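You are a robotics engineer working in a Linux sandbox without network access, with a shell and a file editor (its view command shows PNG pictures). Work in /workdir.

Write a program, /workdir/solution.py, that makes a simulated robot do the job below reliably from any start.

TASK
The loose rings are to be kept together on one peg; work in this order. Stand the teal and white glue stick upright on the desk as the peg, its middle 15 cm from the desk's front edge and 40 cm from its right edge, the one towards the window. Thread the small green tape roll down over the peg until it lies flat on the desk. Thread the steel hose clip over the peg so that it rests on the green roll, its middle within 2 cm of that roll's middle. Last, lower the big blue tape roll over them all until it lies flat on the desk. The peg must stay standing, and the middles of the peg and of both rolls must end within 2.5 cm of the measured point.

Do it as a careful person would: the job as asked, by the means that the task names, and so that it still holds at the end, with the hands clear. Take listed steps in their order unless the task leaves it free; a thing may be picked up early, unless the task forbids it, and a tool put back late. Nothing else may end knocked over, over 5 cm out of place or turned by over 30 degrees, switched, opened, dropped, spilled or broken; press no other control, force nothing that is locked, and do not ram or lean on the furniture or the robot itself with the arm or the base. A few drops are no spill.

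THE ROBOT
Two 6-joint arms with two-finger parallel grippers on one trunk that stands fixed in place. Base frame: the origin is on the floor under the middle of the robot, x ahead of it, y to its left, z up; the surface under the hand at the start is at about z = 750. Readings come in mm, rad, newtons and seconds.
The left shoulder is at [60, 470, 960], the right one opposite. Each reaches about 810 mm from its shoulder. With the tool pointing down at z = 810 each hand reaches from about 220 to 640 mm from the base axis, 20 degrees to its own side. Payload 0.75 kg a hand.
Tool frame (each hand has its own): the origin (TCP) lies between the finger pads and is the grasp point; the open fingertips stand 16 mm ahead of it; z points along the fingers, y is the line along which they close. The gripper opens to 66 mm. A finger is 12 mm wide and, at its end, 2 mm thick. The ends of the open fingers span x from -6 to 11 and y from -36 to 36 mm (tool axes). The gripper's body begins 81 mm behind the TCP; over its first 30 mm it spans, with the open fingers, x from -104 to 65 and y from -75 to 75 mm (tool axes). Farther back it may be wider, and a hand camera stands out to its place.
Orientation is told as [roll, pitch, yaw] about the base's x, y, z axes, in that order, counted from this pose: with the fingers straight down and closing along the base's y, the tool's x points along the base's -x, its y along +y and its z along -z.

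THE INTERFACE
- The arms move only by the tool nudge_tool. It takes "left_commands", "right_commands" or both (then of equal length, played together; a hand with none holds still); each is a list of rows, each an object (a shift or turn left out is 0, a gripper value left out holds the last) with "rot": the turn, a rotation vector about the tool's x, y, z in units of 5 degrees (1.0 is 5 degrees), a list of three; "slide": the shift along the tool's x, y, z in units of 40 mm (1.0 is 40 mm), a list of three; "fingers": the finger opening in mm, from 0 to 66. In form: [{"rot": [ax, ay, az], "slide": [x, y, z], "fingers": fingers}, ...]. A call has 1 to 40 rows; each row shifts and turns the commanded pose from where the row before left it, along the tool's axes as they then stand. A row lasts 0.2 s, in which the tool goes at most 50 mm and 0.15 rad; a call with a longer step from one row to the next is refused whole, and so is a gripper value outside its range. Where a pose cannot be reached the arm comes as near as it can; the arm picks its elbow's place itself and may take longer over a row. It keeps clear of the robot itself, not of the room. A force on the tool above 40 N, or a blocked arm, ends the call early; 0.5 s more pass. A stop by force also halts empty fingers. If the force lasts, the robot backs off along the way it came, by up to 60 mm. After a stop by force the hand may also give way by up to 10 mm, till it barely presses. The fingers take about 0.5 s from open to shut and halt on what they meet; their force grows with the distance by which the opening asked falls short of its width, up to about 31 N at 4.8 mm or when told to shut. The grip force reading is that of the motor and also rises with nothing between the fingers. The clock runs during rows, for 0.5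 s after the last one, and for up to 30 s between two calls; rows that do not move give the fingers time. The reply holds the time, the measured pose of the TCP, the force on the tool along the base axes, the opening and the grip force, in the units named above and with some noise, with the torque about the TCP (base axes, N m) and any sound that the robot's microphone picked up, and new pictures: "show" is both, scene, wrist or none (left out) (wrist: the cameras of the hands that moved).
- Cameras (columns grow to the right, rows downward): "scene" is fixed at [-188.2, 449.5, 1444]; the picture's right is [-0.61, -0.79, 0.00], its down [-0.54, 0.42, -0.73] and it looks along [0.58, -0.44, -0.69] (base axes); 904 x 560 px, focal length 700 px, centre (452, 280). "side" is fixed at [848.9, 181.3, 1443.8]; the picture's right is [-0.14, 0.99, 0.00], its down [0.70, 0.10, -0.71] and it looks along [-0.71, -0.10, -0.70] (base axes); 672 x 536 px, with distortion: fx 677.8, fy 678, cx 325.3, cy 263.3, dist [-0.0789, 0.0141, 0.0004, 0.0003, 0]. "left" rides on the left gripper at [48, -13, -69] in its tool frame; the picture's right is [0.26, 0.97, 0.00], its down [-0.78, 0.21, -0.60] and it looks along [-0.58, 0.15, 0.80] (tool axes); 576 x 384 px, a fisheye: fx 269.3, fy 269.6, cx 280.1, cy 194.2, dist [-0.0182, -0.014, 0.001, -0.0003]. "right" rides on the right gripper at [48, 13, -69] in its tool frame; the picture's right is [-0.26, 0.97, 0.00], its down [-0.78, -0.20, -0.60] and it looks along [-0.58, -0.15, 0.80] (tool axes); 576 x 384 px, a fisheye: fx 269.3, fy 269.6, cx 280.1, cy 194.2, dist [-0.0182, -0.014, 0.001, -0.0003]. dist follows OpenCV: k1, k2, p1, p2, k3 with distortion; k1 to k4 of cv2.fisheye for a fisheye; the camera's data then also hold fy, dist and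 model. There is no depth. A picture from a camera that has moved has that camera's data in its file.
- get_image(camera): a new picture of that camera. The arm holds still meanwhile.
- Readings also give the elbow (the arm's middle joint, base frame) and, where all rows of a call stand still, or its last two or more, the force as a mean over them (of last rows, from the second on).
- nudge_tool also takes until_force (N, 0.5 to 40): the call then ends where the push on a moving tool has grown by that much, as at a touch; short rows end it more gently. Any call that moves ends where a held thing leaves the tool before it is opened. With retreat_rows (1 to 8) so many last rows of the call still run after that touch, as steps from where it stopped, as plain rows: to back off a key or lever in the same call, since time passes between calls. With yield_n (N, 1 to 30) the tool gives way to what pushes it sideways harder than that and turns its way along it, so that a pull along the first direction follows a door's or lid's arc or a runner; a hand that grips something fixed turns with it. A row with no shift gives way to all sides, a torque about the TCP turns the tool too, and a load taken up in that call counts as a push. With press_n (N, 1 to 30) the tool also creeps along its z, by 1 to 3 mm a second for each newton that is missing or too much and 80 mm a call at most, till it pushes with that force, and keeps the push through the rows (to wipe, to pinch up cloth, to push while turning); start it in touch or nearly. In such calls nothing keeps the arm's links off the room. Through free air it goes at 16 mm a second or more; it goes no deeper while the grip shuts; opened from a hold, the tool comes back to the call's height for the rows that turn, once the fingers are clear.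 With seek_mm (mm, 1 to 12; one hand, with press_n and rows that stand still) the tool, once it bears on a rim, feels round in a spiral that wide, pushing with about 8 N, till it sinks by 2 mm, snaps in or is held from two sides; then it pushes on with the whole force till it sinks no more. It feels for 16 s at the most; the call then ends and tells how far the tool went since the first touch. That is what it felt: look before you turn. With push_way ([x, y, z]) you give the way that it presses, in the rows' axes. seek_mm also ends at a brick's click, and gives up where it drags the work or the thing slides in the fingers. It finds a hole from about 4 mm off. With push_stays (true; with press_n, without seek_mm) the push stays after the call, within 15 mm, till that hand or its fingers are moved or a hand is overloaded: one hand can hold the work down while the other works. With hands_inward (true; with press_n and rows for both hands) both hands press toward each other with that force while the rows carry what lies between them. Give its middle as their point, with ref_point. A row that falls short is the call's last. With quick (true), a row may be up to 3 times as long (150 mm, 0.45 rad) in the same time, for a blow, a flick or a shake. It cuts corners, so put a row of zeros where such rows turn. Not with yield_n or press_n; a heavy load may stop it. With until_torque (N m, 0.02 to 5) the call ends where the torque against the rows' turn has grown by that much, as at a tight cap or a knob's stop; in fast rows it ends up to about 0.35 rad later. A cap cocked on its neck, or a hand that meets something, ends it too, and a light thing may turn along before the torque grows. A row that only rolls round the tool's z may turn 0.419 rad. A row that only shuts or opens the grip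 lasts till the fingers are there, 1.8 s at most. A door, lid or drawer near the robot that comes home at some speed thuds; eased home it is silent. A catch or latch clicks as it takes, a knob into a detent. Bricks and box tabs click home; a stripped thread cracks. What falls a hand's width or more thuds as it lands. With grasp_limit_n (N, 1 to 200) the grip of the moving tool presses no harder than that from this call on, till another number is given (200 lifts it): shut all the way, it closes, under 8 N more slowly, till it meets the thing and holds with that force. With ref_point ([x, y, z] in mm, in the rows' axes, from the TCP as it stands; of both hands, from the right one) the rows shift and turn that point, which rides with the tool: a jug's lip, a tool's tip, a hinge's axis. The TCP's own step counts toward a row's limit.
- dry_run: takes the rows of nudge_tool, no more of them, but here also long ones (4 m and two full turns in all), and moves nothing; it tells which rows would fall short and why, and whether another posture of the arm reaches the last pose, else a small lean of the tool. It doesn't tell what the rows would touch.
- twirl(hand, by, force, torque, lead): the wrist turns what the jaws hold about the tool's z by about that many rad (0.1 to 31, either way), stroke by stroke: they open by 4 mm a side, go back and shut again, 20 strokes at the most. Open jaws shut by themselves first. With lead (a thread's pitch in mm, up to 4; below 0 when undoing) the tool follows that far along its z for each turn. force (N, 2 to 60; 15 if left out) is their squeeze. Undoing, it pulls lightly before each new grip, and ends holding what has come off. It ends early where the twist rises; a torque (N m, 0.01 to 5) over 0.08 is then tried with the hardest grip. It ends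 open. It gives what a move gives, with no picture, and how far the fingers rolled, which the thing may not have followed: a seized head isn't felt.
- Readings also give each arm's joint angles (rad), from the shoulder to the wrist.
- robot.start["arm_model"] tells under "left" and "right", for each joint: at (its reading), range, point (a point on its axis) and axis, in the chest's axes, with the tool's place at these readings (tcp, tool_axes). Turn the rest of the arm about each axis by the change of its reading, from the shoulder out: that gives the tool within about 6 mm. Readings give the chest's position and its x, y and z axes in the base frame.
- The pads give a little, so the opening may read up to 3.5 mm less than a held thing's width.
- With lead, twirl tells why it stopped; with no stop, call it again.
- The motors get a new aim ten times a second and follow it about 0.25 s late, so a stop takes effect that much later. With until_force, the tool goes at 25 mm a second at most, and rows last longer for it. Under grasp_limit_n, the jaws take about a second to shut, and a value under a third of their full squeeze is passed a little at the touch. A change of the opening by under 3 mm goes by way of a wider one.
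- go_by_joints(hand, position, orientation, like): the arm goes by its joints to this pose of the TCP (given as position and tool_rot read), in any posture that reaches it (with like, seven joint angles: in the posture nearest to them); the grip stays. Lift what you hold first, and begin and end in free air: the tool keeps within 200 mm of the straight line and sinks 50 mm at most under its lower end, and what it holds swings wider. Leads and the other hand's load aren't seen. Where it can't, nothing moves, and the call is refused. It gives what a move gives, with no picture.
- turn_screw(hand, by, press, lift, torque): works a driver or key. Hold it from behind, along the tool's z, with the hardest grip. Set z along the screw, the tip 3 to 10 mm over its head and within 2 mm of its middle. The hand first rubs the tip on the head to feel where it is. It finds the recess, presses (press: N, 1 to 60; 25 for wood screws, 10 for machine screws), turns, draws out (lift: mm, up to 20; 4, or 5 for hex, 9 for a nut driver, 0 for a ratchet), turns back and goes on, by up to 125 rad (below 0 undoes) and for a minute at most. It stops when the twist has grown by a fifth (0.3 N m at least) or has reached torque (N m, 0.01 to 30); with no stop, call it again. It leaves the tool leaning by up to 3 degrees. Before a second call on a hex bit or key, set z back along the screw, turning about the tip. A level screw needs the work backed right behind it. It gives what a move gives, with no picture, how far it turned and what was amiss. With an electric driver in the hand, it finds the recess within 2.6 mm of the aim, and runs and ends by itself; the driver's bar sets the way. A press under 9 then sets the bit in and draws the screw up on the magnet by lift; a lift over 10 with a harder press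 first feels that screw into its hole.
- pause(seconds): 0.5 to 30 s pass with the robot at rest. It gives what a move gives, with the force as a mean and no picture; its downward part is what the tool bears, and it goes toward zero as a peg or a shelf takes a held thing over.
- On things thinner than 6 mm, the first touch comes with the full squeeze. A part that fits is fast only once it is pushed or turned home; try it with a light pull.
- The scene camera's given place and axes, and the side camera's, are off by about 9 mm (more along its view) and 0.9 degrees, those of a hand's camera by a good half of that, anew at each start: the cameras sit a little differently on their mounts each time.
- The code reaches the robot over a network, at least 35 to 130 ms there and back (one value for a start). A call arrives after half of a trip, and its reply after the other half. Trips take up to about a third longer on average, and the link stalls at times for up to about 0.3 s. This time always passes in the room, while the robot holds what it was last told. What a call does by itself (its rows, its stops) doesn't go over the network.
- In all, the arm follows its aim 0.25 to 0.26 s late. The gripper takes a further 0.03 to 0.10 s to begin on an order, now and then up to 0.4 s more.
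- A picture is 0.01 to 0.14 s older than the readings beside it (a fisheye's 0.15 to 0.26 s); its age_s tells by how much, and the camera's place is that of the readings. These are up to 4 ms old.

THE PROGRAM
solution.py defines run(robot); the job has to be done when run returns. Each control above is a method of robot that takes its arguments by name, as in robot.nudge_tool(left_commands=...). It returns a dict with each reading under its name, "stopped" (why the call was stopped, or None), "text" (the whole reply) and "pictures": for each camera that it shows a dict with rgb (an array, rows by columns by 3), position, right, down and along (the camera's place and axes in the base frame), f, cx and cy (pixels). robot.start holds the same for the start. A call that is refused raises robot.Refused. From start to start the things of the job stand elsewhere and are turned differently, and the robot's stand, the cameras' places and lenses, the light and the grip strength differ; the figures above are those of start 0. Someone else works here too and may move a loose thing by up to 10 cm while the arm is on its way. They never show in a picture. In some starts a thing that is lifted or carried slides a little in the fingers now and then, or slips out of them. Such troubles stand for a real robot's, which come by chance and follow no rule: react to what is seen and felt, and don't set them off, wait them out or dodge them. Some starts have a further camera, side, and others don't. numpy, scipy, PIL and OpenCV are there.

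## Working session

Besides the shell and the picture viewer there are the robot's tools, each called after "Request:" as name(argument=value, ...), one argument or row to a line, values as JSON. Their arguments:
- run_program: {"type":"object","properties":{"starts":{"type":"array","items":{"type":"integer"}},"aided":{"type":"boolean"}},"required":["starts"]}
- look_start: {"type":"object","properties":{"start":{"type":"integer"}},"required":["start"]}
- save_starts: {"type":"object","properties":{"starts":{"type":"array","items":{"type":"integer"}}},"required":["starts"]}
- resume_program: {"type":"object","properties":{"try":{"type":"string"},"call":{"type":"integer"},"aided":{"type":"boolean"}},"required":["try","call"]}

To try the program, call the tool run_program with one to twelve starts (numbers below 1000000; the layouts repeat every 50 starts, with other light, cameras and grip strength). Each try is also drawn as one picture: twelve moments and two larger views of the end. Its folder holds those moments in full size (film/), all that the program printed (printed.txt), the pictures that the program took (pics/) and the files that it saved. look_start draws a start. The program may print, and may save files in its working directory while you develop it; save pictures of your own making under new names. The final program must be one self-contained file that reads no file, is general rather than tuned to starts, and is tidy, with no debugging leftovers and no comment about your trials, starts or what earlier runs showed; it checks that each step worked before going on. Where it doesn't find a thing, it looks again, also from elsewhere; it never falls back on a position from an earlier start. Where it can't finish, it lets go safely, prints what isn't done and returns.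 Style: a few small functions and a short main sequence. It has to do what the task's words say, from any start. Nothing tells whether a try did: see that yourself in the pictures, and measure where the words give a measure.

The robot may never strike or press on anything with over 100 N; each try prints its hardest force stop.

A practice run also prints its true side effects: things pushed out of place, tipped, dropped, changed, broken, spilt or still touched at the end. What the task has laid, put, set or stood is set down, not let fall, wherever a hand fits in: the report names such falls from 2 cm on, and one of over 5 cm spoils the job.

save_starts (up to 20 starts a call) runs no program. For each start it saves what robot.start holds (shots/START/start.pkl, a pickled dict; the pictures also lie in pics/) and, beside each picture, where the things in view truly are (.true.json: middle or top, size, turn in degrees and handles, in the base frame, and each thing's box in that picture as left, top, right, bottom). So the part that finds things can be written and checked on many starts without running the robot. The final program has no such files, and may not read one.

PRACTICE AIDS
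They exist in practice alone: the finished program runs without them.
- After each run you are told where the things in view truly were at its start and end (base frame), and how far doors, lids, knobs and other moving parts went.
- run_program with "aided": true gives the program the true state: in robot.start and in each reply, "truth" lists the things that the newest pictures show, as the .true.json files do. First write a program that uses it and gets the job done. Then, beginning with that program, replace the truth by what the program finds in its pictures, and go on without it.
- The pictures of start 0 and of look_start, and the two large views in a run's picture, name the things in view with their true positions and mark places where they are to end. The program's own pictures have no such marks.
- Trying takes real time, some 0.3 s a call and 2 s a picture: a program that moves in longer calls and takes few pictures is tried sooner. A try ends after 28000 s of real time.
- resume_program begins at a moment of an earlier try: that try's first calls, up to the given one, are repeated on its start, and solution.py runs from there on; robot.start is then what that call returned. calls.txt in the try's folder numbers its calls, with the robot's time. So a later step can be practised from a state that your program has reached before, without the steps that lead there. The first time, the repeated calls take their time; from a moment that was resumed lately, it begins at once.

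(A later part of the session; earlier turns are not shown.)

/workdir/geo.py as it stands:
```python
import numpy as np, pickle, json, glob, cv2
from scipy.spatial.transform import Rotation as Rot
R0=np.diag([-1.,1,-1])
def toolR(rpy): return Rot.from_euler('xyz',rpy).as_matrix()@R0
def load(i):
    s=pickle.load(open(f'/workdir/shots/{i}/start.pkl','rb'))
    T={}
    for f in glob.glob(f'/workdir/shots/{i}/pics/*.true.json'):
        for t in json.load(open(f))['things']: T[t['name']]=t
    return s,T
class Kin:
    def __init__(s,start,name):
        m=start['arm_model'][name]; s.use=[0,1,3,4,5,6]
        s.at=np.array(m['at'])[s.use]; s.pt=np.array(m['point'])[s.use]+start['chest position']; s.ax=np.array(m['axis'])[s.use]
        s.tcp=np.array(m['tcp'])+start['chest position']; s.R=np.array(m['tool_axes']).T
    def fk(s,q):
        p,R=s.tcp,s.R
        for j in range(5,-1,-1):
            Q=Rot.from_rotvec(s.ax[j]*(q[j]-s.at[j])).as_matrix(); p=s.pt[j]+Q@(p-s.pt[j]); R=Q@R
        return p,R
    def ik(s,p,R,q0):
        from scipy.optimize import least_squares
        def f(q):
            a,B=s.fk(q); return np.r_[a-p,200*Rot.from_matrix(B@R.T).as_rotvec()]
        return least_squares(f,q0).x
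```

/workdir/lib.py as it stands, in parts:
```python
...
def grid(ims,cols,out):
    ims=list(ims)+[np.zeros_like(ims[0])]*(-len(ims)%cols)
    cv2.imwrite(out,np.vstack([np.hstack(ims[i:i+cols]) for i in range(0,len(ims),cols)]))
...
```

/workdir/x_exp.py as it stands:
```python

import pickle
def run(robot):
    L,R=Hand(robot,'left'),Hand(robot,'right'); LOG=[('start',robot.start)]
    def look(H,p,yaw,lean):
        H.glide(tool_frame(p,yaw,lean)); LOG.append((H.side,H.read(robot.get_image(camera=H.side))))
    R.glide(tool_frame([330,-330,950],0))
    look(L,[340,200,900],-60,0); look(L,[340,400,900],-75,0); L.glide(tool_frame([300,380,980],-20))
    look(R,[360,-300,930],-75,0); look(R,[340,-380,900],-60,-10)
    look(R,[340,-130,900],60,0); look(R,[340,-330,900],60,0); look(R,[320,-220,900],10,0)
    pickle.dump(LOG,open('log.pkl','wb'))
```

Request:
run_program(
  starts=[1,6,8,19,25,32],
  aided=true,
)

```text
start 1: the program crashed; ended at 6 s after 3 calls; force stops 0; side effects: none; picture: runs/009_start1/film.png
truly, at the start (base frame, mm): glue stick middle [432.0, -36.0, 798.0], turned -31.0 degrees; teal desk front strip top [385.0, 350.0, 750.0], turned -90.0 degrees; insulating tape middle [282.0, -83.0, 759.0], turned 51.0 degrees; hose clip middle [471.0, -300.0, 756.0], turned -61.0 degrees; masking tape middle [436.0, 98.0, 762.0], turned 78.0 degrees; blue-spot cap middle [561.0, 33.0, 821.0], turned -90.0 degrees; mode dial middle [546.0, 131.0, 802.0], turned to 0.0 degrees (shut 0.0, open 60.0); blue-topped cylinder middle [561.0, 33.0, 789.0], turned -90.0 degrees; speed dial middle [546.0, 196.0, 802.0], turned to 90.0 degrees (shut 0.0, open 180.0); green-spot cap middle [561.0, -39.0, 821.0], turned -40.0 degrees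; emergency stop button middle [608.0, 129.0, 819.0], slid to 0.0 (shut 0.0, open 6.0); green-topped cylinder middle [561.0, -39.0, 789.0], turned -40.0 degrees; yellow-spot cap middle [629.0, 33.0, 821.0], turned 10.0 degrees; rear belt selector middle [546.0, 262.0, 802.0], turned to 0.0 degrees (shut -45.0, open 45.0); reset button middle [609.0, 180.0, 794.0], slid to -0.0 (shut 0.0, open 3.0); reject bin middle [595.0, -285.0, 775.0], turned -90.0 degrees
truly, at the end (base frame, mm): glue stick middle [432.0, -36.0, 798.0], turned -31.0 degrees; teal desk front strip top [385.0, 350.0, 750.0], turned -90.0 degrees; insulating tape middle [282.0, -83.0, 759.0], turned 51.0 degrees; hose clip middle [471.0, -300.0, 756.0], turned -61.0 degrees; masking tape middle [436.0, 98.0, 762.0], turned 78.0 degrees; speed dial middle [546.0, 196.0, 802.0], turned to 90.0 degrees (shut 0.0, open 180.0); rear belt selector middle [546.0, 262.0, 802.0], turned to 0.0 degrees (shut -45.0, open 45.0); mode dial middle [546.0, 131.0, 802.0], turned to 0.0 degrees (shut 0.0, open 60.0); front belt selector middle [546.0, 328.0, 802.0], turned to 0.0 degrees (shut -45.0, open 45.0); blue-spot cap middle [561.0, 33.0, 821.0], turned -90.0 degrees; emergency stop button middle [608.0, 129.0, 819.0], slid to 0.0 (shut 0.0, open 6.0); jog button middle [609.0, 215.0, 794.0], slid to -0.0 (shut 0.0, open 3.0); reset button middle [609.0, 180.0, 794.0], slid to -0.0 (shut 0.0, open 3.0); blue-topped cylinder middle [561.0, 33.0, 789.0], turned -90.0 degrees; power switch middle [609.0, 340.0, 796.0], turned to 11.0 degrees (shut -11.0, open 11.0); reject bin middle [595.0, -285.0, 775.0], turned -90.0 degrees
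truly, parts that move: mode dial turns from 0 (shut) to 60 (open) degrees: 0 at the start, 0 to 0 on the way, 0 at the end; speed dial turns from 0 (shut) to 180 (open) degrees: 90 at the start, 90 to 90 on the way, 90 at the end; emergency stop button slides from 0 (shut) to 6 (open) mm: 0 at the start, 0 to 0 on the way, 0 at the end; rear belt selector turns from -45 (shut) to 45 (open) degrees: 0 at the start, 0 to 0 on the way, 0 at the end; reset button slides from 0 (shut) to 3 (open) mm: -0 at the start, -0 to -0 on the way, -0 at the end; front belt selector turns from -45 (shut) to 45 (open) degrees: 0 at the start, 0 to 0 on the way, 0 at the end; jog button slides from 0 (shut) to 3 (open) mm: -0 at the start, -0 to -0 on the way, -0 at the end; power switch turns from -11 (shut) to 11 (open) degrees: 11 at the start, 11 to 11 on the way, 11 at the end
Traceback (most recent call last):
  File "solution.py", line 369, in run
    look(L,[340,200,900],-60,0); look(L,[340,400,900],-75,0); L.glide(tool_frame([300,380,980],-20))
    ~~~~^^^^^^^^^^^^^^^^^^^^^^^
  File "solution.py", line 367, in look
    H.glide(tool_frame(p,yaw,lean)); LOG.append((H.side,H.read(robot.get_image(camera=H.side))))
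                                                        ~~~~~~^^^^^^^^^^^^^^^^^^^^^^^^^^^^^^^^
  File "solution.py", line 335, in read
    self.angles = np.array(reply[f"{self.side}_joint angles"])[JOINTS]
                           ~~~~~^^^^^^^^^^^^^^^^^^^^^^^^^^^^^
KeyError: 'left_joint angles'

start 6: the program crashed; ended at 7 s after 3 calls; force stops 0; side effects: none; picture: runs/009_start6/film.png
truly, at the start (base frame, mm): glue stick middle [527.0, -34.0, 798.0], turned 52.0 degrees; teal desk front strip top [435.0, 400.0, 750.0], turned -90.0 degrees; insulating tape middle [462.0, 54.0, 759.0], turned 146.0 degrees; hose clip middle [401.0, -209.0, 756.0], turned 172.0 degrees; masking tape middle [390.0, 325.0, 762.0], turned -23.0 degrees; mode dial middle [596.0, 181.0, 802.0], turned to 0.0 degrees (shut 0.0, open 60.0); speed dial middle [596.0, 246.0, 802.0], turned to 90.0 degrees (shut 0.0, open 180.0); blue-spot cap middle [611.0, 83.0, 821.0], turned -90.0 degrees; rear belt selector middle [596.0, 312.0, 802.0], turned to 0.0 degrees (shut -45.0, open 45.0); green-spot cap middle [611.0, 11.0, 821.0], turned -40.0 degrees; blue-topped cylinder middle [611.0, 83.0, 789.0], turned -90.0 degrees; emergency stop button middle [658.0, 179.0, 819.0], slid to 0.0 (shut 0.0, open 6.0); front belt selector middle [596.0, 378.0, 802.0], turned to 0.0 degrees (shut -45.0, open 45.0); pass bin middle [645.0, -105.0, 775.0], turned -90.0 degrees; reset button middle [659.0, 230.0, 794.0], slid to -0.0 (shut 0.0, open 3.0); green-topped cylinder middle [611.0, 11.0, 789.0], turned -40.0 degrees
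truly, at the end (base frame, mm): glue stick middle [527.0, -34.0, 798.0], turned 52.0 degrees; teal desk front strip top [435.0, 400.0, 750.0], turned -90.0 degrees; insulating tape middle [462.0, 54.0, 759.0], turned 146.0 degrees; hose clip middle [401.0, -209.0, 756.0], turned 172.0 degrees; masking tape middle [390.0, 325.0, 762.0], turned -23.0 degrees; mode dial middle [596.0, 181.0, 802.0], turned to 0.0 degrees (shut 0.0, open 60.0); speed dial middle [596.0, 246.0, 802.0], turned to 90.0 degrees (shut 0.0, open 180.0); rear belt selector middle [596.0, 312.0, 802.0], turned to 0.0 degrees (shut -45.0, open 45.0); blue-spot cap middle [611.0, 83.0, 821.0], turned -90.0 degrees; blue-topped cylinder middle [611.0, 83.0, 789.0], turned -90.0 degrees; front belt selector middle [596.0, 378.0, 802.0], turned to 0.0 degrees (shut -45.0, open 45.0); emergency stop button middle [658.0, 179.0, 819.0], slid to 0.0 (shut 0.0, open 6.0); reset button middle [659.0, 230.0, 794.0], slid to -0.0 (shut 0.0, open 3.0); jog button middle [659.0, 265.0, 794.0], slid to -0.0 (shut 0.0, open 3.0); green-spot cap middle [611.0, 11.0, 821.0], turned -40.0 degrees; green-topped cylinder middle [611.0, 11.0, 789.0], turned -40.0 degrees
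truly, parts that move: mode dial turns from 0 (shut) to 60 (open) degrees: 0 at the start, 0 to 0 on the way, 0 at the end; speed dial turns from 0 (shut) to 180 (open) degrees: 90 at the start, 90 to 90 on the way, 90 at the end; rear belt selector turns from -45 (shut) to 45 (open) degrees: 0 at the start, 0 to 0 on the way, 0 at the end; emergency stop button slides from 0 (shut) to 6 (open) mm: 0 at the start, 0 to 0 on the way, 0 at the end; front belt selector turns from -45 (shut) to 45 (open) degrees: 0 at the start, 0 to 0 on the way, 0 at the end; reset button slides from 0 (shut) to 3 (open) mm: -0 at the start, -0 to -0 on the way, -0 at the end; jog button slides from 0 (shut) to 3 (open) mm: -0 at the start, -0 to -0 on the way, -0 at the end
Traceback (most recent call last):
  File "solution.py", line 369, in run
    look(L,[340,200,900],-60,0); look(L,[340,400,900],-75,0); L.glide(tool_frame([300,380,980],-20))
    ~~~~^^^^^^^^^^^^^^^^^^^^^^^
  File "solution.py", line 367, in look
    H.glide(tool_frame(p,yaw,lean)); LOG.append((H.side,H.read(robot.get_image(camera=H.side))))
                                                        ~~~~~~^^^^^^^^^^^^^^^^^^^^^^^^^^^^^^^^
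  File "solution.py", line 335, in read
    self.angles = np.array(reply[f"{self.side}_joint angles"])[JOINTS]
                           ~~~~~^^^^^^^^^^^^^^^^^^^^^^^^^^^^^
KeyError: 'left_joint angles'

start 8: the program crashed; ended at 7 s after 3 calls; force stops 0; side effects: none; picture: runs/009_start8/film.png
truly, at the start (base frame, mm): glue stick middle [457.0, -32.0, 798.0], turned -65.0 degrees; teal desk front strip top [385.0, 350.0, 750.0], turned -90.0 degrees; insulating tape middle [314.0, 128.0, 759.0], turned 57.0 degrees; hose clip middle [422.0, -314.0, 756.0], turned -71.0 degrees; masking tape middle [419.0, 263.0, 762.0], turned -60.0 degrees; green-spot cap middle [561.0, -39.0, 821.0], turned -40.0 degrees; blue-spot cap middle [561.0, 33.0, 821.0], turned -90.0 degrees; mode dial middle [546.0, 131.0, 802.0], turned to 0.0 degrees (shut 0.0, open 60.0); green-topped cylinder middle [561.0, -39.0, 789.0], turned -40.0 degrees; pass bin middle [595.0, -155.0, 775.0], turned -90.0 degrees; speed dial middle [546.0, 196.0, 802.0], turned to 90.0 degrees (shut 0.0, open 180.0); reject bin middle [595.0, -285.0, 775.0], turned -90.0 degrees; blue-topped cylinder middle [561.0, 33.0, 789.0], turned -90.0 degrees; orange-spot cap middle [629.0, -39.0, 821.0], turned 60.0 degrees; emergency stop button middle [608.0, 129.0, 819.0], slid to 0.0 (shut 0.0, open 6.0); rear belt selector middle [546.0, 262.0, 802.0], turned to 0.0 degrees (shut -45.0, open 45.0)
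truly, at the end (base frame, mm): glue stick middle [457.0, -32.0, 798.0], turned -65.0 degrees; teal desk front strip top [385.0, 350.0, 750.0], turned -90.0 degrees; insulating tape middle [314.0, 128.0, 759.0], turned 57.0 degrees; hose clip middle [422.0, -314.0, 756.0], turned -71.0 degrees; masking tape middle [419.0, 263.0, 762.0], turned -60.0 degrees; speed dial middle [546.0, 196.0, 802.0], turned to 90.0 degrees (shut 0.0, open 180.0); rear belt selector middle [546.0, 262.0, 802.0], turned to 0.0 degrees (shut -45.0, open 45.0); mode dial middle [546.0, 131.0, 802.0], turned to 0.0 degrees (shut 0.0, open 60.0); front belt selector middle [546.0, 328.0, 802.0], turned to 0.0 degrees (shut -45.0, open 45.0); blue-spot cap middle [561.0, 33.0, 821.0], turned -90.0 degrees; jog button middle [609.0, 215.0, 794.0], slid to -0.0 (shut 0.0, open 3.0); emergency stop button middle [608.0, 129.0, 819.0], slid to 0.0 (shut 0.0, open 6.0); reset button middle [609.0, 180.0, 794.0], slid to -0.0 (shut 0.0, open 3.0); blue-topped cylinder middle [561.0, 33.0, 789.0], turned -90.0 degrees; power switch middle [609.0, 340.0, 796.0], turned to 11.0 degrees (shut -11.0, open 11.0); reject bin middle [595.0, -285.0, 775.0], turned -90.0 degrees
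truly, parts that move: mode dial turns from 0 (shut) to 60 (open) degrees: 0 at the start, 0 to 0 on the way, 0 at the end; speed dial turns from 0 (shut) to 180 (open) degrees: 90 at the start, 90 to 90 on the way, 90 at the end; emergency stop button slides from 0 (shut) to 6 (open) mm: 0 at the start, 0 to 0 on the way, 0 at the end; rear belt selector turns from -45 (shut) to 45 (open) degrees: 0 at the start, 0 to 0 on the way, 0 at the end; front belt selector turns from -45 (shut) to 45 (open) degrees: 0 at the start, 0 to 0 on the way, 0 at the end; jog button slides from 0 (shut) to 3 (open) mm: -0 at the start, -0 to -0 on the way, -0 at the end; reset button slides from 0 (shut) to 3 (open) mm: -0 at the start, -0 to -0 on the way, -0 at the end; power switch turns from -11 (shut) to 11 (open) degrees: 11 at the start, 11 to 11 on the way, 11 at the end
Traceback (most recent call last):
  File "solution.py", line 369, in run
    look(L,[340,200,900],-60,0); look(L,[340,400,900],-75,0); L.glide(tool_frame([300,380,980],-20))
    ~~~~^^^^^^^^^^^^^^^^^^^^^^^
  File "solution.py", line 367, in look
    H.glide(tool_frame(p,yaw,lean)); LOG.append((H.side,H.read(robot.get_image(camera=H.side))))
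                                                        ~~~~~~^^^^^^^^^^^^^^^^^^^^^^^^^^^^^^^^
  File "solution.py", line 335, in read
    self.angles = np.array(reply[f"{self.side}_joint angles"])[JOINTS]
                           ~~~~~^^^^^^^^^^^^^^^^^^^^^^^^^^^^^
KeyError: 'left_joint angles'

start 19: the program crashed; ended at 6 s after 3 calls; force stops 0; side effects: none; picture: runs/009_start19/film.png
truly, at the start (base frame, mm): glue stick middle [479.0, 112.0, 798.0], turned -106.0 degrees; teal desk front strip top [435.0, 450.0, 750.0], turned -90.0 degrees; insulating tape middle [378.0, -28.0, 759.0], turned 91.0 degrees; hose clip middle [445.0, -185.0, 756.0], turned -70.0 degrees; masking tape middle [461.0, 267.0, 762.0], turned 6.0 degrees; reject bin middle [645.0, -185.0, 775.0], turned -90.0 degrees; pass bin middle [645.0, -55.0, 775.0], turned -90.0 degrees; green-spot cap middle [611.0, 61.0, 821.0], turned -40.0 degrees; blue-spot cap middle [611.0, 133.0, 821.0], turned -90.0 degrees; mode dial middle [596.0, 231.0, 802.0], turned to 0.0 degrees (shut 0.0, open 60.0); green-topped cylinder middle [611.0, 61.0, 789.0], turned -40.0 degrees; blue-topped cylinder middle [611.0, 133.0, 789.0], turned -90.0 degrees; speed dial middle [596.0, 296.0, 802.0], turned to 90.0 degrees (shut 0.0, open 180.0); orange-spot cap middle [679.0, 61.0, 821.0], turned 60.0 degrees; emergency stop button middle [658.0, 229.0, 819.0], slid to 0.0 (shut 0.0, open 6.0); rear belt selector middle [596.0, 362.0, 802.0], turned to 0.0 degrees (shut -45.0, open 45.0)
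truly, at the end (base frame, mm): glue stick middle [479.0, 112.0, 798.0], turned -106.0 degrees; teal desk front strip top [435.0, 450.0, 750.0], turned -90.0 degrees; insulating tape middle [378.0, -28.0, 759.0], turned 91.0 degrees; hose clip middle [445.0, -185.0, 756.0], turned -70.0 degrees; masking tape middle [461.0, 267.0, 762.0], turned 6.0 degrees; mode dial middle [596.0, 231.0, 802.0], turned to 0.0 degrees (shut 0.0, open 60.0); speed dial middle [596.0, 296.0, 802.0], turned to 90.0 degrees (shut 0.0, open 180.0); blue-spot cap middle [611.0, 133.0, 821.0], turned -90.0 degrees; blue-topped cylinder middle [611.0, 133.0, 789.0], turned -90.0 degrees; green-spot cap middle [611.0, 61.0, 821.0], turned -40.0 degrees; rear belt selector middle [596.0, 362.0, 802.0], turned to 0.0 degrees (shut -45.0, open 45.0); green-topped cylinder middle [611.0, 61.0, 789.0], turned -40.0 degrees; emergency stop button middle [658.0, 229.0, 819.0], slid to 0.0 (shut 0.0, open 6.0); reset button middle [659.0, 280.0, 794.0], slid to -0.0 (shut 0.0, open 3.0); grey test piece tray middle [645.0, 97.0, 759.0], turned -90.0 degrees; jog button middle [659.0, 315.0, 794.0], slid to -0.0 (shut 0.0, open 3.0)
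truly, parts that move: mode dial turns from 0 (shut) to 60 (open) degrees: 0 at the start, 0 to 0 on the way, 0 at the end; speed dial turns from 0 (shut) to 180 (open) degrees: 90 at the start, 90 to 90 on the way, 90 at the end; emergency stop button slides from 0 (shut) to 6 (open) mm: 0 at the start, 0 to 0 on the way, 0 at the end; rear belt selector turns from -45 (shut) to 45 (open) degrees: 0 at the start, 0 to 0 on the way, 0 at the end; reset button slides from 0 (shut) to 3 (open) mm: -0 at the start, -0 to -0 on the way, -0 at the end; jog button slides from 0 (shut) to 3 (open) mm: -0 at the start, -0 to -0 on the way, -0 at the end
Traceback (most recent call last):
  File "solution.py", line 369, in run
    look(L,[340,200,900],-60,0); look(L,[340,400,900],-75,0); L.glide(tool_frame([300,380,980],-20))
    ~~~~^^^^^^^^^^^^^^^^^^^^^^^
  File "solution.py", line 367, in look
    H.glide(tool_frame(p,yaw,lean)); LOG.append((H.side,H.read(robot.get_image(camera=H.side))))
                                                        ~~~~~~^^^^^^^^^^^^^^^^^^^^^^^^^^^^^^^^
  File "solution.py", line 335, in read
    self.angles = np.array(reply[f"{self.side}_joint angles"])[JOINTS]
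                           ~~~~~^^^^^^^^^^^^^^^^^^^^^^^^^^^^^
KeyError: 'left_joint angles'

start 25: the program crashed; ended at 8 s after 3 calls; force stops 0; side effects: none; picture: runs/009_start25/film.png
truly, at the start (base frame, mm): glue stick middle [488.0, 171.0, 798.0], turned -21.0 degrees; teal desk front strip top [435.0, 450.0, 750.0], turned -90.0 degrees; insulating tape middle [342.0, 91.0, 759.0], turned 174.0 degrees; hose clip middle [364.0, -63.0, 756.0], turned -147.0 degrees; masking tape middle [427.0, 333.0, 762.0], turned -145.0 degrees; green-spot cap middle [611.0, 61.0, 821.0], turned -40.0 degrees; speed dial middle [596.0, 296.0, 802.0], turned to 90.0 degrees (shut 0.0, open 180.0); green-topped cylinder middle [611.0, 61.0, 789.0], turned -40.0 degrees; rear belt selector middle [596.0, 362.0, 802.0], turned to 0.0 degrees (shut -45.0, open 45.0); mode dial middle [596.0, 231.0, 802.0], turned to 0.0 degrees (shut 0.0, open 60.0); blue-spot cap middle [611.0, 133.0, 821.0], turned -90.0 degrees; front belt selector middle [596.0, 428.0, 802.0], turned to 0.0 degrees (shut -45.0, open 45.0); pass bin middle [645.0, -55.0, 775.0], turned -90.0 degrees; blue-topped cylinder middle [611.0, 133.0, 789.0], turned -90.0 degrees; emergency stop button middle [658.0, 229.0, 819.0], slid to 0.0 (shut 0.0, open 6.0); orange-spot cap middle [679.0, 61.0, 821.0], turned 60.0 degrees
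truly, at the end (base frame, mm): glue stick middle [488.0, 171.0, 798.0], turned -21.0 degrees; teal desk front strip top [435.0, 450.0, 750.0], turned -90.0 degrees; insulating tape middle [342.0, 91.0, 759.0], turned 174.0 degrees; hose clip middle [364.0, -63.0, 756.0], turned -147.0 degrees; masking tape middle [427.0, 333.0, 762.0], turned -145.0 degrees; mode dial middle [596.0, 231.0, 802.0], turned to 0.0 degrees (shut 0.0, open 60.0); blue-spot cap middle [611.0, 133.0, 821.0], turned -90.0 degrees; speed dial middle [596.0, 296.0, 802.0], turned to 90.0 degrees (shut 0.0, open 180.0); blue-topped cylinder middle [611.0, 133.0, 789.0], turned -90.0 degrees; green-spot cap middle [611.0, 61.0, 821.0], turned -40.0 degrees; rear belt selector middle [596.0, 362.0, 802.0], turned to 0.0 degrees (shut -45.0, open 45.0); green-topped cylinder middle [611.0, 61.0, 789.0], turned -40.0 degrees; emergency stop button middle [658.0, 229.0, 819.0], slid to 0.0 (shut 0.0, open 6.0); reset button middle [659.0, 280.0, 794.0], slid to -0.0 (shut 0.0, open 3.0); grey test piece tray middle [645.0, 97.0, 759.0], turned -90.0 degrees; yellow-spot cap middle [679.0, 133.0, 821.0], turned 10.0 degrees
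truly, parts that move: speed dial turns from 0 (shut) to 180 (open) degrees: 90 at the start, 90 to 90 on the way, 90 at the end; rear belt selector turns from -45 (shut) to 45 (open) degrees: 0 at the start, 0 to 0 on the way, 0 at the end; mode dial turns from 0 (shut) to 60 (open) degrees: 0 at the start, 0 to 0 on the way, 0 at the end; front belt selector turns from -45 (shut) to 45 (open) degrees: 0 at the start, 0 to 0 on the way, 0 at the end; emergency stop button slides from 0 (shut) to 6 (open) mm: 0 at the start, 0 to 0 on the way, 0 at the end; reset button slides from 0 (shut) to 3 (open) mm: -0 at the start, -0 to -0 on the way, -0 at the end; jog button slides from 0 (shut) to 3 (open) mm: -0 at the start, -0 to -0 on the way, -0 at the end
Traceback (most recent call last):
  File "solution.py", line 369, in run
    look(L,[340,200,900],-60,0); look(L,[340,400,900],-75,0); L.glide(tool_frame([300,380,980],-20))
    ~~~~^^^^^^^^^^^^^^^^^^^^^^^
  File "solution.py", line 367, in look
    H.glide(tool_frame(p,yaw,lean)); LOG.append((H.side,H.read(robot.get_image(camera=H.side))))
                                                        ~~~~~~^^^^^^^^^^^^^^^^^^^^^^^^^^^^^^^^
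  File "solution.py", line 335, in read
    self.angles = np.array(reply[f"{self.side}_joint angles"])[JOINTS]
                           ~~~~~^^^^^^^^^^^^^^^^^^^^^^^^^^^^^
KeyError: 'left_joint angles'

start 32: the program crashed; ended at 7 s after 3 calls; force stops 0; side effects: none; picture: runs/009_start32/film.png
truly, at the start (base frame, mm): glue stick middle [536.0, 25.0, 798.0], turned -47.0 degrees; teal desk front strip top [435.0, 400.0, 750.0], turned -90.0 degrees; insulating tape middle [356.0, -45.0, 759.0], turned -137.0 degrees; hose clip middle [521.0, -166.0, 756.0], turned -163.0 degrees; masking tape middle [499.0, 238.0, 762.0], turned 20.0 degrees; blue-spot cap middle [611.0, 83.0, 821.0], turned -90.0 degrees; mode dial middle [596.0, 181.0, 802.0], turned to 0.0 degrees (shut 0.0, open 60.0); green-spot cap middle [611.0, 11.0, 821.0], turned -40.0 degrees; blue-topped cylinder middle [611.0, 83.0, 789.0], turned -90.0 degrees; speed dial middle [596.0, 246.0, 802.0], turned to 90.0 degrees (shut 0.0, open 180.0); green-topped cylinder middle [611.0, 11.0, 789.0], turned -40.0 degrees; emergency stop button middle [658.0, 179.0, 819.0], slid to 0.0 (shut 0.0, open 6.0); rear belt selector middle [596.0, 312.0, 802.0], turned to 0.0 degrees (shut -45.0, open 45.0); yellow-spot cap middle [679.0, 83.0, 821.0], turned 10.0 degrees; pass bin middle [645.0, -105.0, 775.0], turned -90.0 degrees; orange-spot cap middle [679.0, 11.0, 821.0], turned 60.0 degrees
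truly, at the end (base frame, mm): glue stick middle [536.0, 25.0, 798.0], turned -47.0 degrees; teal desk front strip top [435.0, 400.0, 750.0], turned -90.0 degrees; insulating tape middle [356.0, -45.0, 759.0], turned -137.0 degrees; hose clip middle [521.0, -166.0, 756.0], turned -163.0 degrees; masking tape middle [499.0, 238.0, 762.0], turned 20.0 degrees; mode dial middle [596.0, 181.0, 802.0], turned to 0.0 degrees (shut 0.0, open 60.0); speed dial middle [596.0, 246.0, 802.0], turned to 90.0 degrees (shut 0.0, open 180.0); rear belt selector middle [596.0, 312.0, 802.0], turned to 0.0 degrees (shut -45.0, open 45.0); blue-spot cap middle [611.0, 83.0, 821.0], turned -90.0 degrees; blue-topped cylinder middle [611.0, 83.0, 789.0], turned -90.0 degrees; emergency stop button middle [658.0, 179.0, 819.0], slid to 0.0 (shut 0.0, open 6.0); front belt selector middle [596.0, 378.0, 802.0], turned to 0.0 degrees (shut -45.0, open 45.0); green-spot cap middle [611.0, 11.0, 821.0], turned -40.0 degrees; reset button middle [659.0, 230.0, 794.0], slid to -0.0 (shut 0.0, open 3.0); jog button middle [659.0, 265.0, 794.0], slid to -0.0 (shut 0.0, open 3.0); green-topped cylinder middle [611.0, 11.0, 789.0], turned -40.0 degrees
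truly, parts that move: mode dial turns from 0 (shut) to 60 (open) degrees: 0 at the start, 0 to 0 on the way, 0 at the end; speed dial turns from 0 (shut) to 180 (open) degrees: 90 at the start, 90 to 90 on the way, 90 at the end; emergency stop button slides from 0 (shut) to 6 (open) mm: 0 at the start, 0 to 0 on the way, 0 at the end; rear belt selector turns from -45 (shut) to 45 (open) degrees: 0 at the start, 0 to 0 on the way, 0 at the end; front belt selector turns from -45 (shut) to 45 (open) degrees: 0 at the start, 0 to 0 on the way, 0 at the end; reset button slides from 0 (shut) to 3 (open) mm: -0 at the start, -0 to -0 on the way, -0 at the end; jog button slides from 0 (shut) to 3 (open) mm: -0 at the start, -0 to -0 on the way, -0 at the end
Traceback (most recent call last):
  File "solution.py", line 369, in run
    look(L,[340,200,900],-60,0); look(L,[340,400,900],-75,0); L.glide(tool_frame([300,380,980],-20))
    ~~~~^^^^^^^^^^^^^^^^^^^^^^^
  File "solution.py", line 367, in look
    H.glide(tool_frame(p,yaw,lean)); LOG.append((H.side,H.read(robot.get_image(camera=H.side))))
                                                        ~~~~~~^^^^^^^^^^^^^^^^^^^^^^^^^^^^^^^^
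  File "solution.py", line 335, in read
    self.angles = np.array(reply[f"{self.side}_joint angles"])[JOINTS]
                           ~~~~~^^^^^^^^^^^^^^^^^^^^^^^^^^^^^
KeyError: 'left_joint angles'
```

```bash
cd /workdir && sed -i "s/H.read(robot.get_image(camera=H.side))/H.read(robot.nudge_tool(**{H.side+'_commands':[{'slide':[0,0,0]}]},show='wrist'))/" x_exp.py && cat p1_vision.py p2_arm.py x_exp.py > solution.py
```

```text
(no output)
```

Request:
run_program(
  starts=[6],
  aided=true,
)

```text
start 6: the program ran to its end; ended at 38 s after 16 calls; force stops 0; side effects: none; picture: runs/010_start6/film.png
truly, at the start (base frame, mm): glue stick middle [527.0, -34.0, 798.0], turned 52.0 degrees; teal desk front strip top [435.0, 400.0, 750.0], turned -90.0 degrees; insulating tape middle [462.0, 54.0, 759.0], turned 146.0 degrees; hose clip middle [401.0, -209.0, 756.0], turned 172.0 degrees; masking tape middle [390.0, 325.0, 762.0], turned -23.0 degrees; mode dial middle [596.0, 181.0, 802.0], turned to 0.0 degrees (shut 0.0, open 60.0); speed dial middle [596.0, 246.0, 802.0], turned to 90.0 degrees (shut 0.0, open 180.0); blue-spot cap middle [611.0, 83.0, 821.0], turned -90.0 degrees; rear belt selector middle [596.0, 312.0, 802.0], turned to 0.0 degrees (shut -45.0, open 45.0); green-spot cap middle [611.0, 11.0, 821.0], turned -40.0 degrees; blue-topped cylinder middle [611.0, 83.0, 789.0], turned -90.0 degrees; emergency stop button middle [658.0, 179.0, 819.0], slid to 0.0 (shut 0.0, open 6.0); front belt selector middle [596.0, 378.0, 802.0], turned to 0.0 degrees (shut -45.0, open 45.0); pass bin middle [645.0, -105.0, 775.0], turned -90.0 degrees; reset button middle [659.0, 230.0, 794.0], slid to -0.0 (shut 0.0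, open 3.0); green-topped cylinder middle [611.0, 11.0, 789.0], turned -40.0 degrees
truly, at the end (base frame, mm): glue stick middle [527.0, -34.0, 798.0], turned 52.0 degrees; teal desk front strip top [435.0, 400.0, 750.0], turned -90.0 degrees; insulating tape middle [462.0, 54.0, 759.0], turned 146.0 degrees; hose clip middle [401.0, -209.0, 756.0], turned 172.0 degrees; masking tape middle [390.0, 325.0, 762.0], turned -23.0 degrees; front belt selector middle [596.0, 378.0, 802.0], turned to 0.0 degrees (shut -45.0, open 45.0); reject bin middle [645.0, -235.0, 775.0], turned -90.0 degrees; rear belt selector middle [596.0, 312.0, 802.0], turned to 0.0 degrees (shut -45.0, open 45.0); pass bin middle [645.0, -105.0, 775.0], turned -90.0 degrees; speed dial middle [596.0, 246.0, 802.0], turned to 90.0 degrees (shut 0.0, open 180.0); green-spot cap middle [611.0, 11.0, 821.0], turned -40.0 degrees; green-topped cylinder middle [611.0, 11.0, 789.0], turned -40.0 degrees; mode dial middle [596.0, 181.0, 802.0], turned to 0.0 degrees (shut 0.0, open 60.0); power switch middle [659.0, 390.0, 796.0], turned to 11.0 degrees (shut -11.0, open 11.0); speed table note middle [619.0, 479.0, 751.0]; jog button middle [659.0, 265.0, 794.0], slid to -0.0 (shut 0.0, open 3.0)
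truly, parts that move: mode dial turns from 0 (shut) to 60 (open) degrees: 0 at the start, 0 to 0 on the way, 0 at the end; speed dial turns from 0 (shut) to 180 (open) degrees: 90 at the start, 90 to 90 on the way, 90 at the end; rear belt selector turns from -45 (shut) to 45 (open) degrees: 0 at the start, 0 to 0 on the way, 0 at the end; emergency stop button slides from 0 (shut) to 6 (open) mm: 0 at the start, 0 to 0 on the way, 0 at the end; front belt selector turns from -45 (shut) to 45 (open) degrees: 0 at the start, 0 to 0 on the way, 0 at the end; reset button slides from 0 (shut) to 3 (open) mm: -0 at the start, -0 to -0 on the way, -0 at the end; jog button slides from 0 (shut) to 3 (open) mm: -0 at the start, -0 to -0 on the way, -0 at the end; power switch turns from -11 (shut) to 11 (open) degrees: 11 at the start, 11 to 11 on the way, 11 at the end
```

```bash
cd /workdir && python3 - <<'E'
import pickle,cv2
from lib import grid
L=pickle.load(open('runs/010_start6/log.pkl','rb'))
grid([r['pictures'][h]['rgb'][...,::-1] for h,r in L[1:]],3,'tmp/a.png')
E
```

```text
(no output)
```

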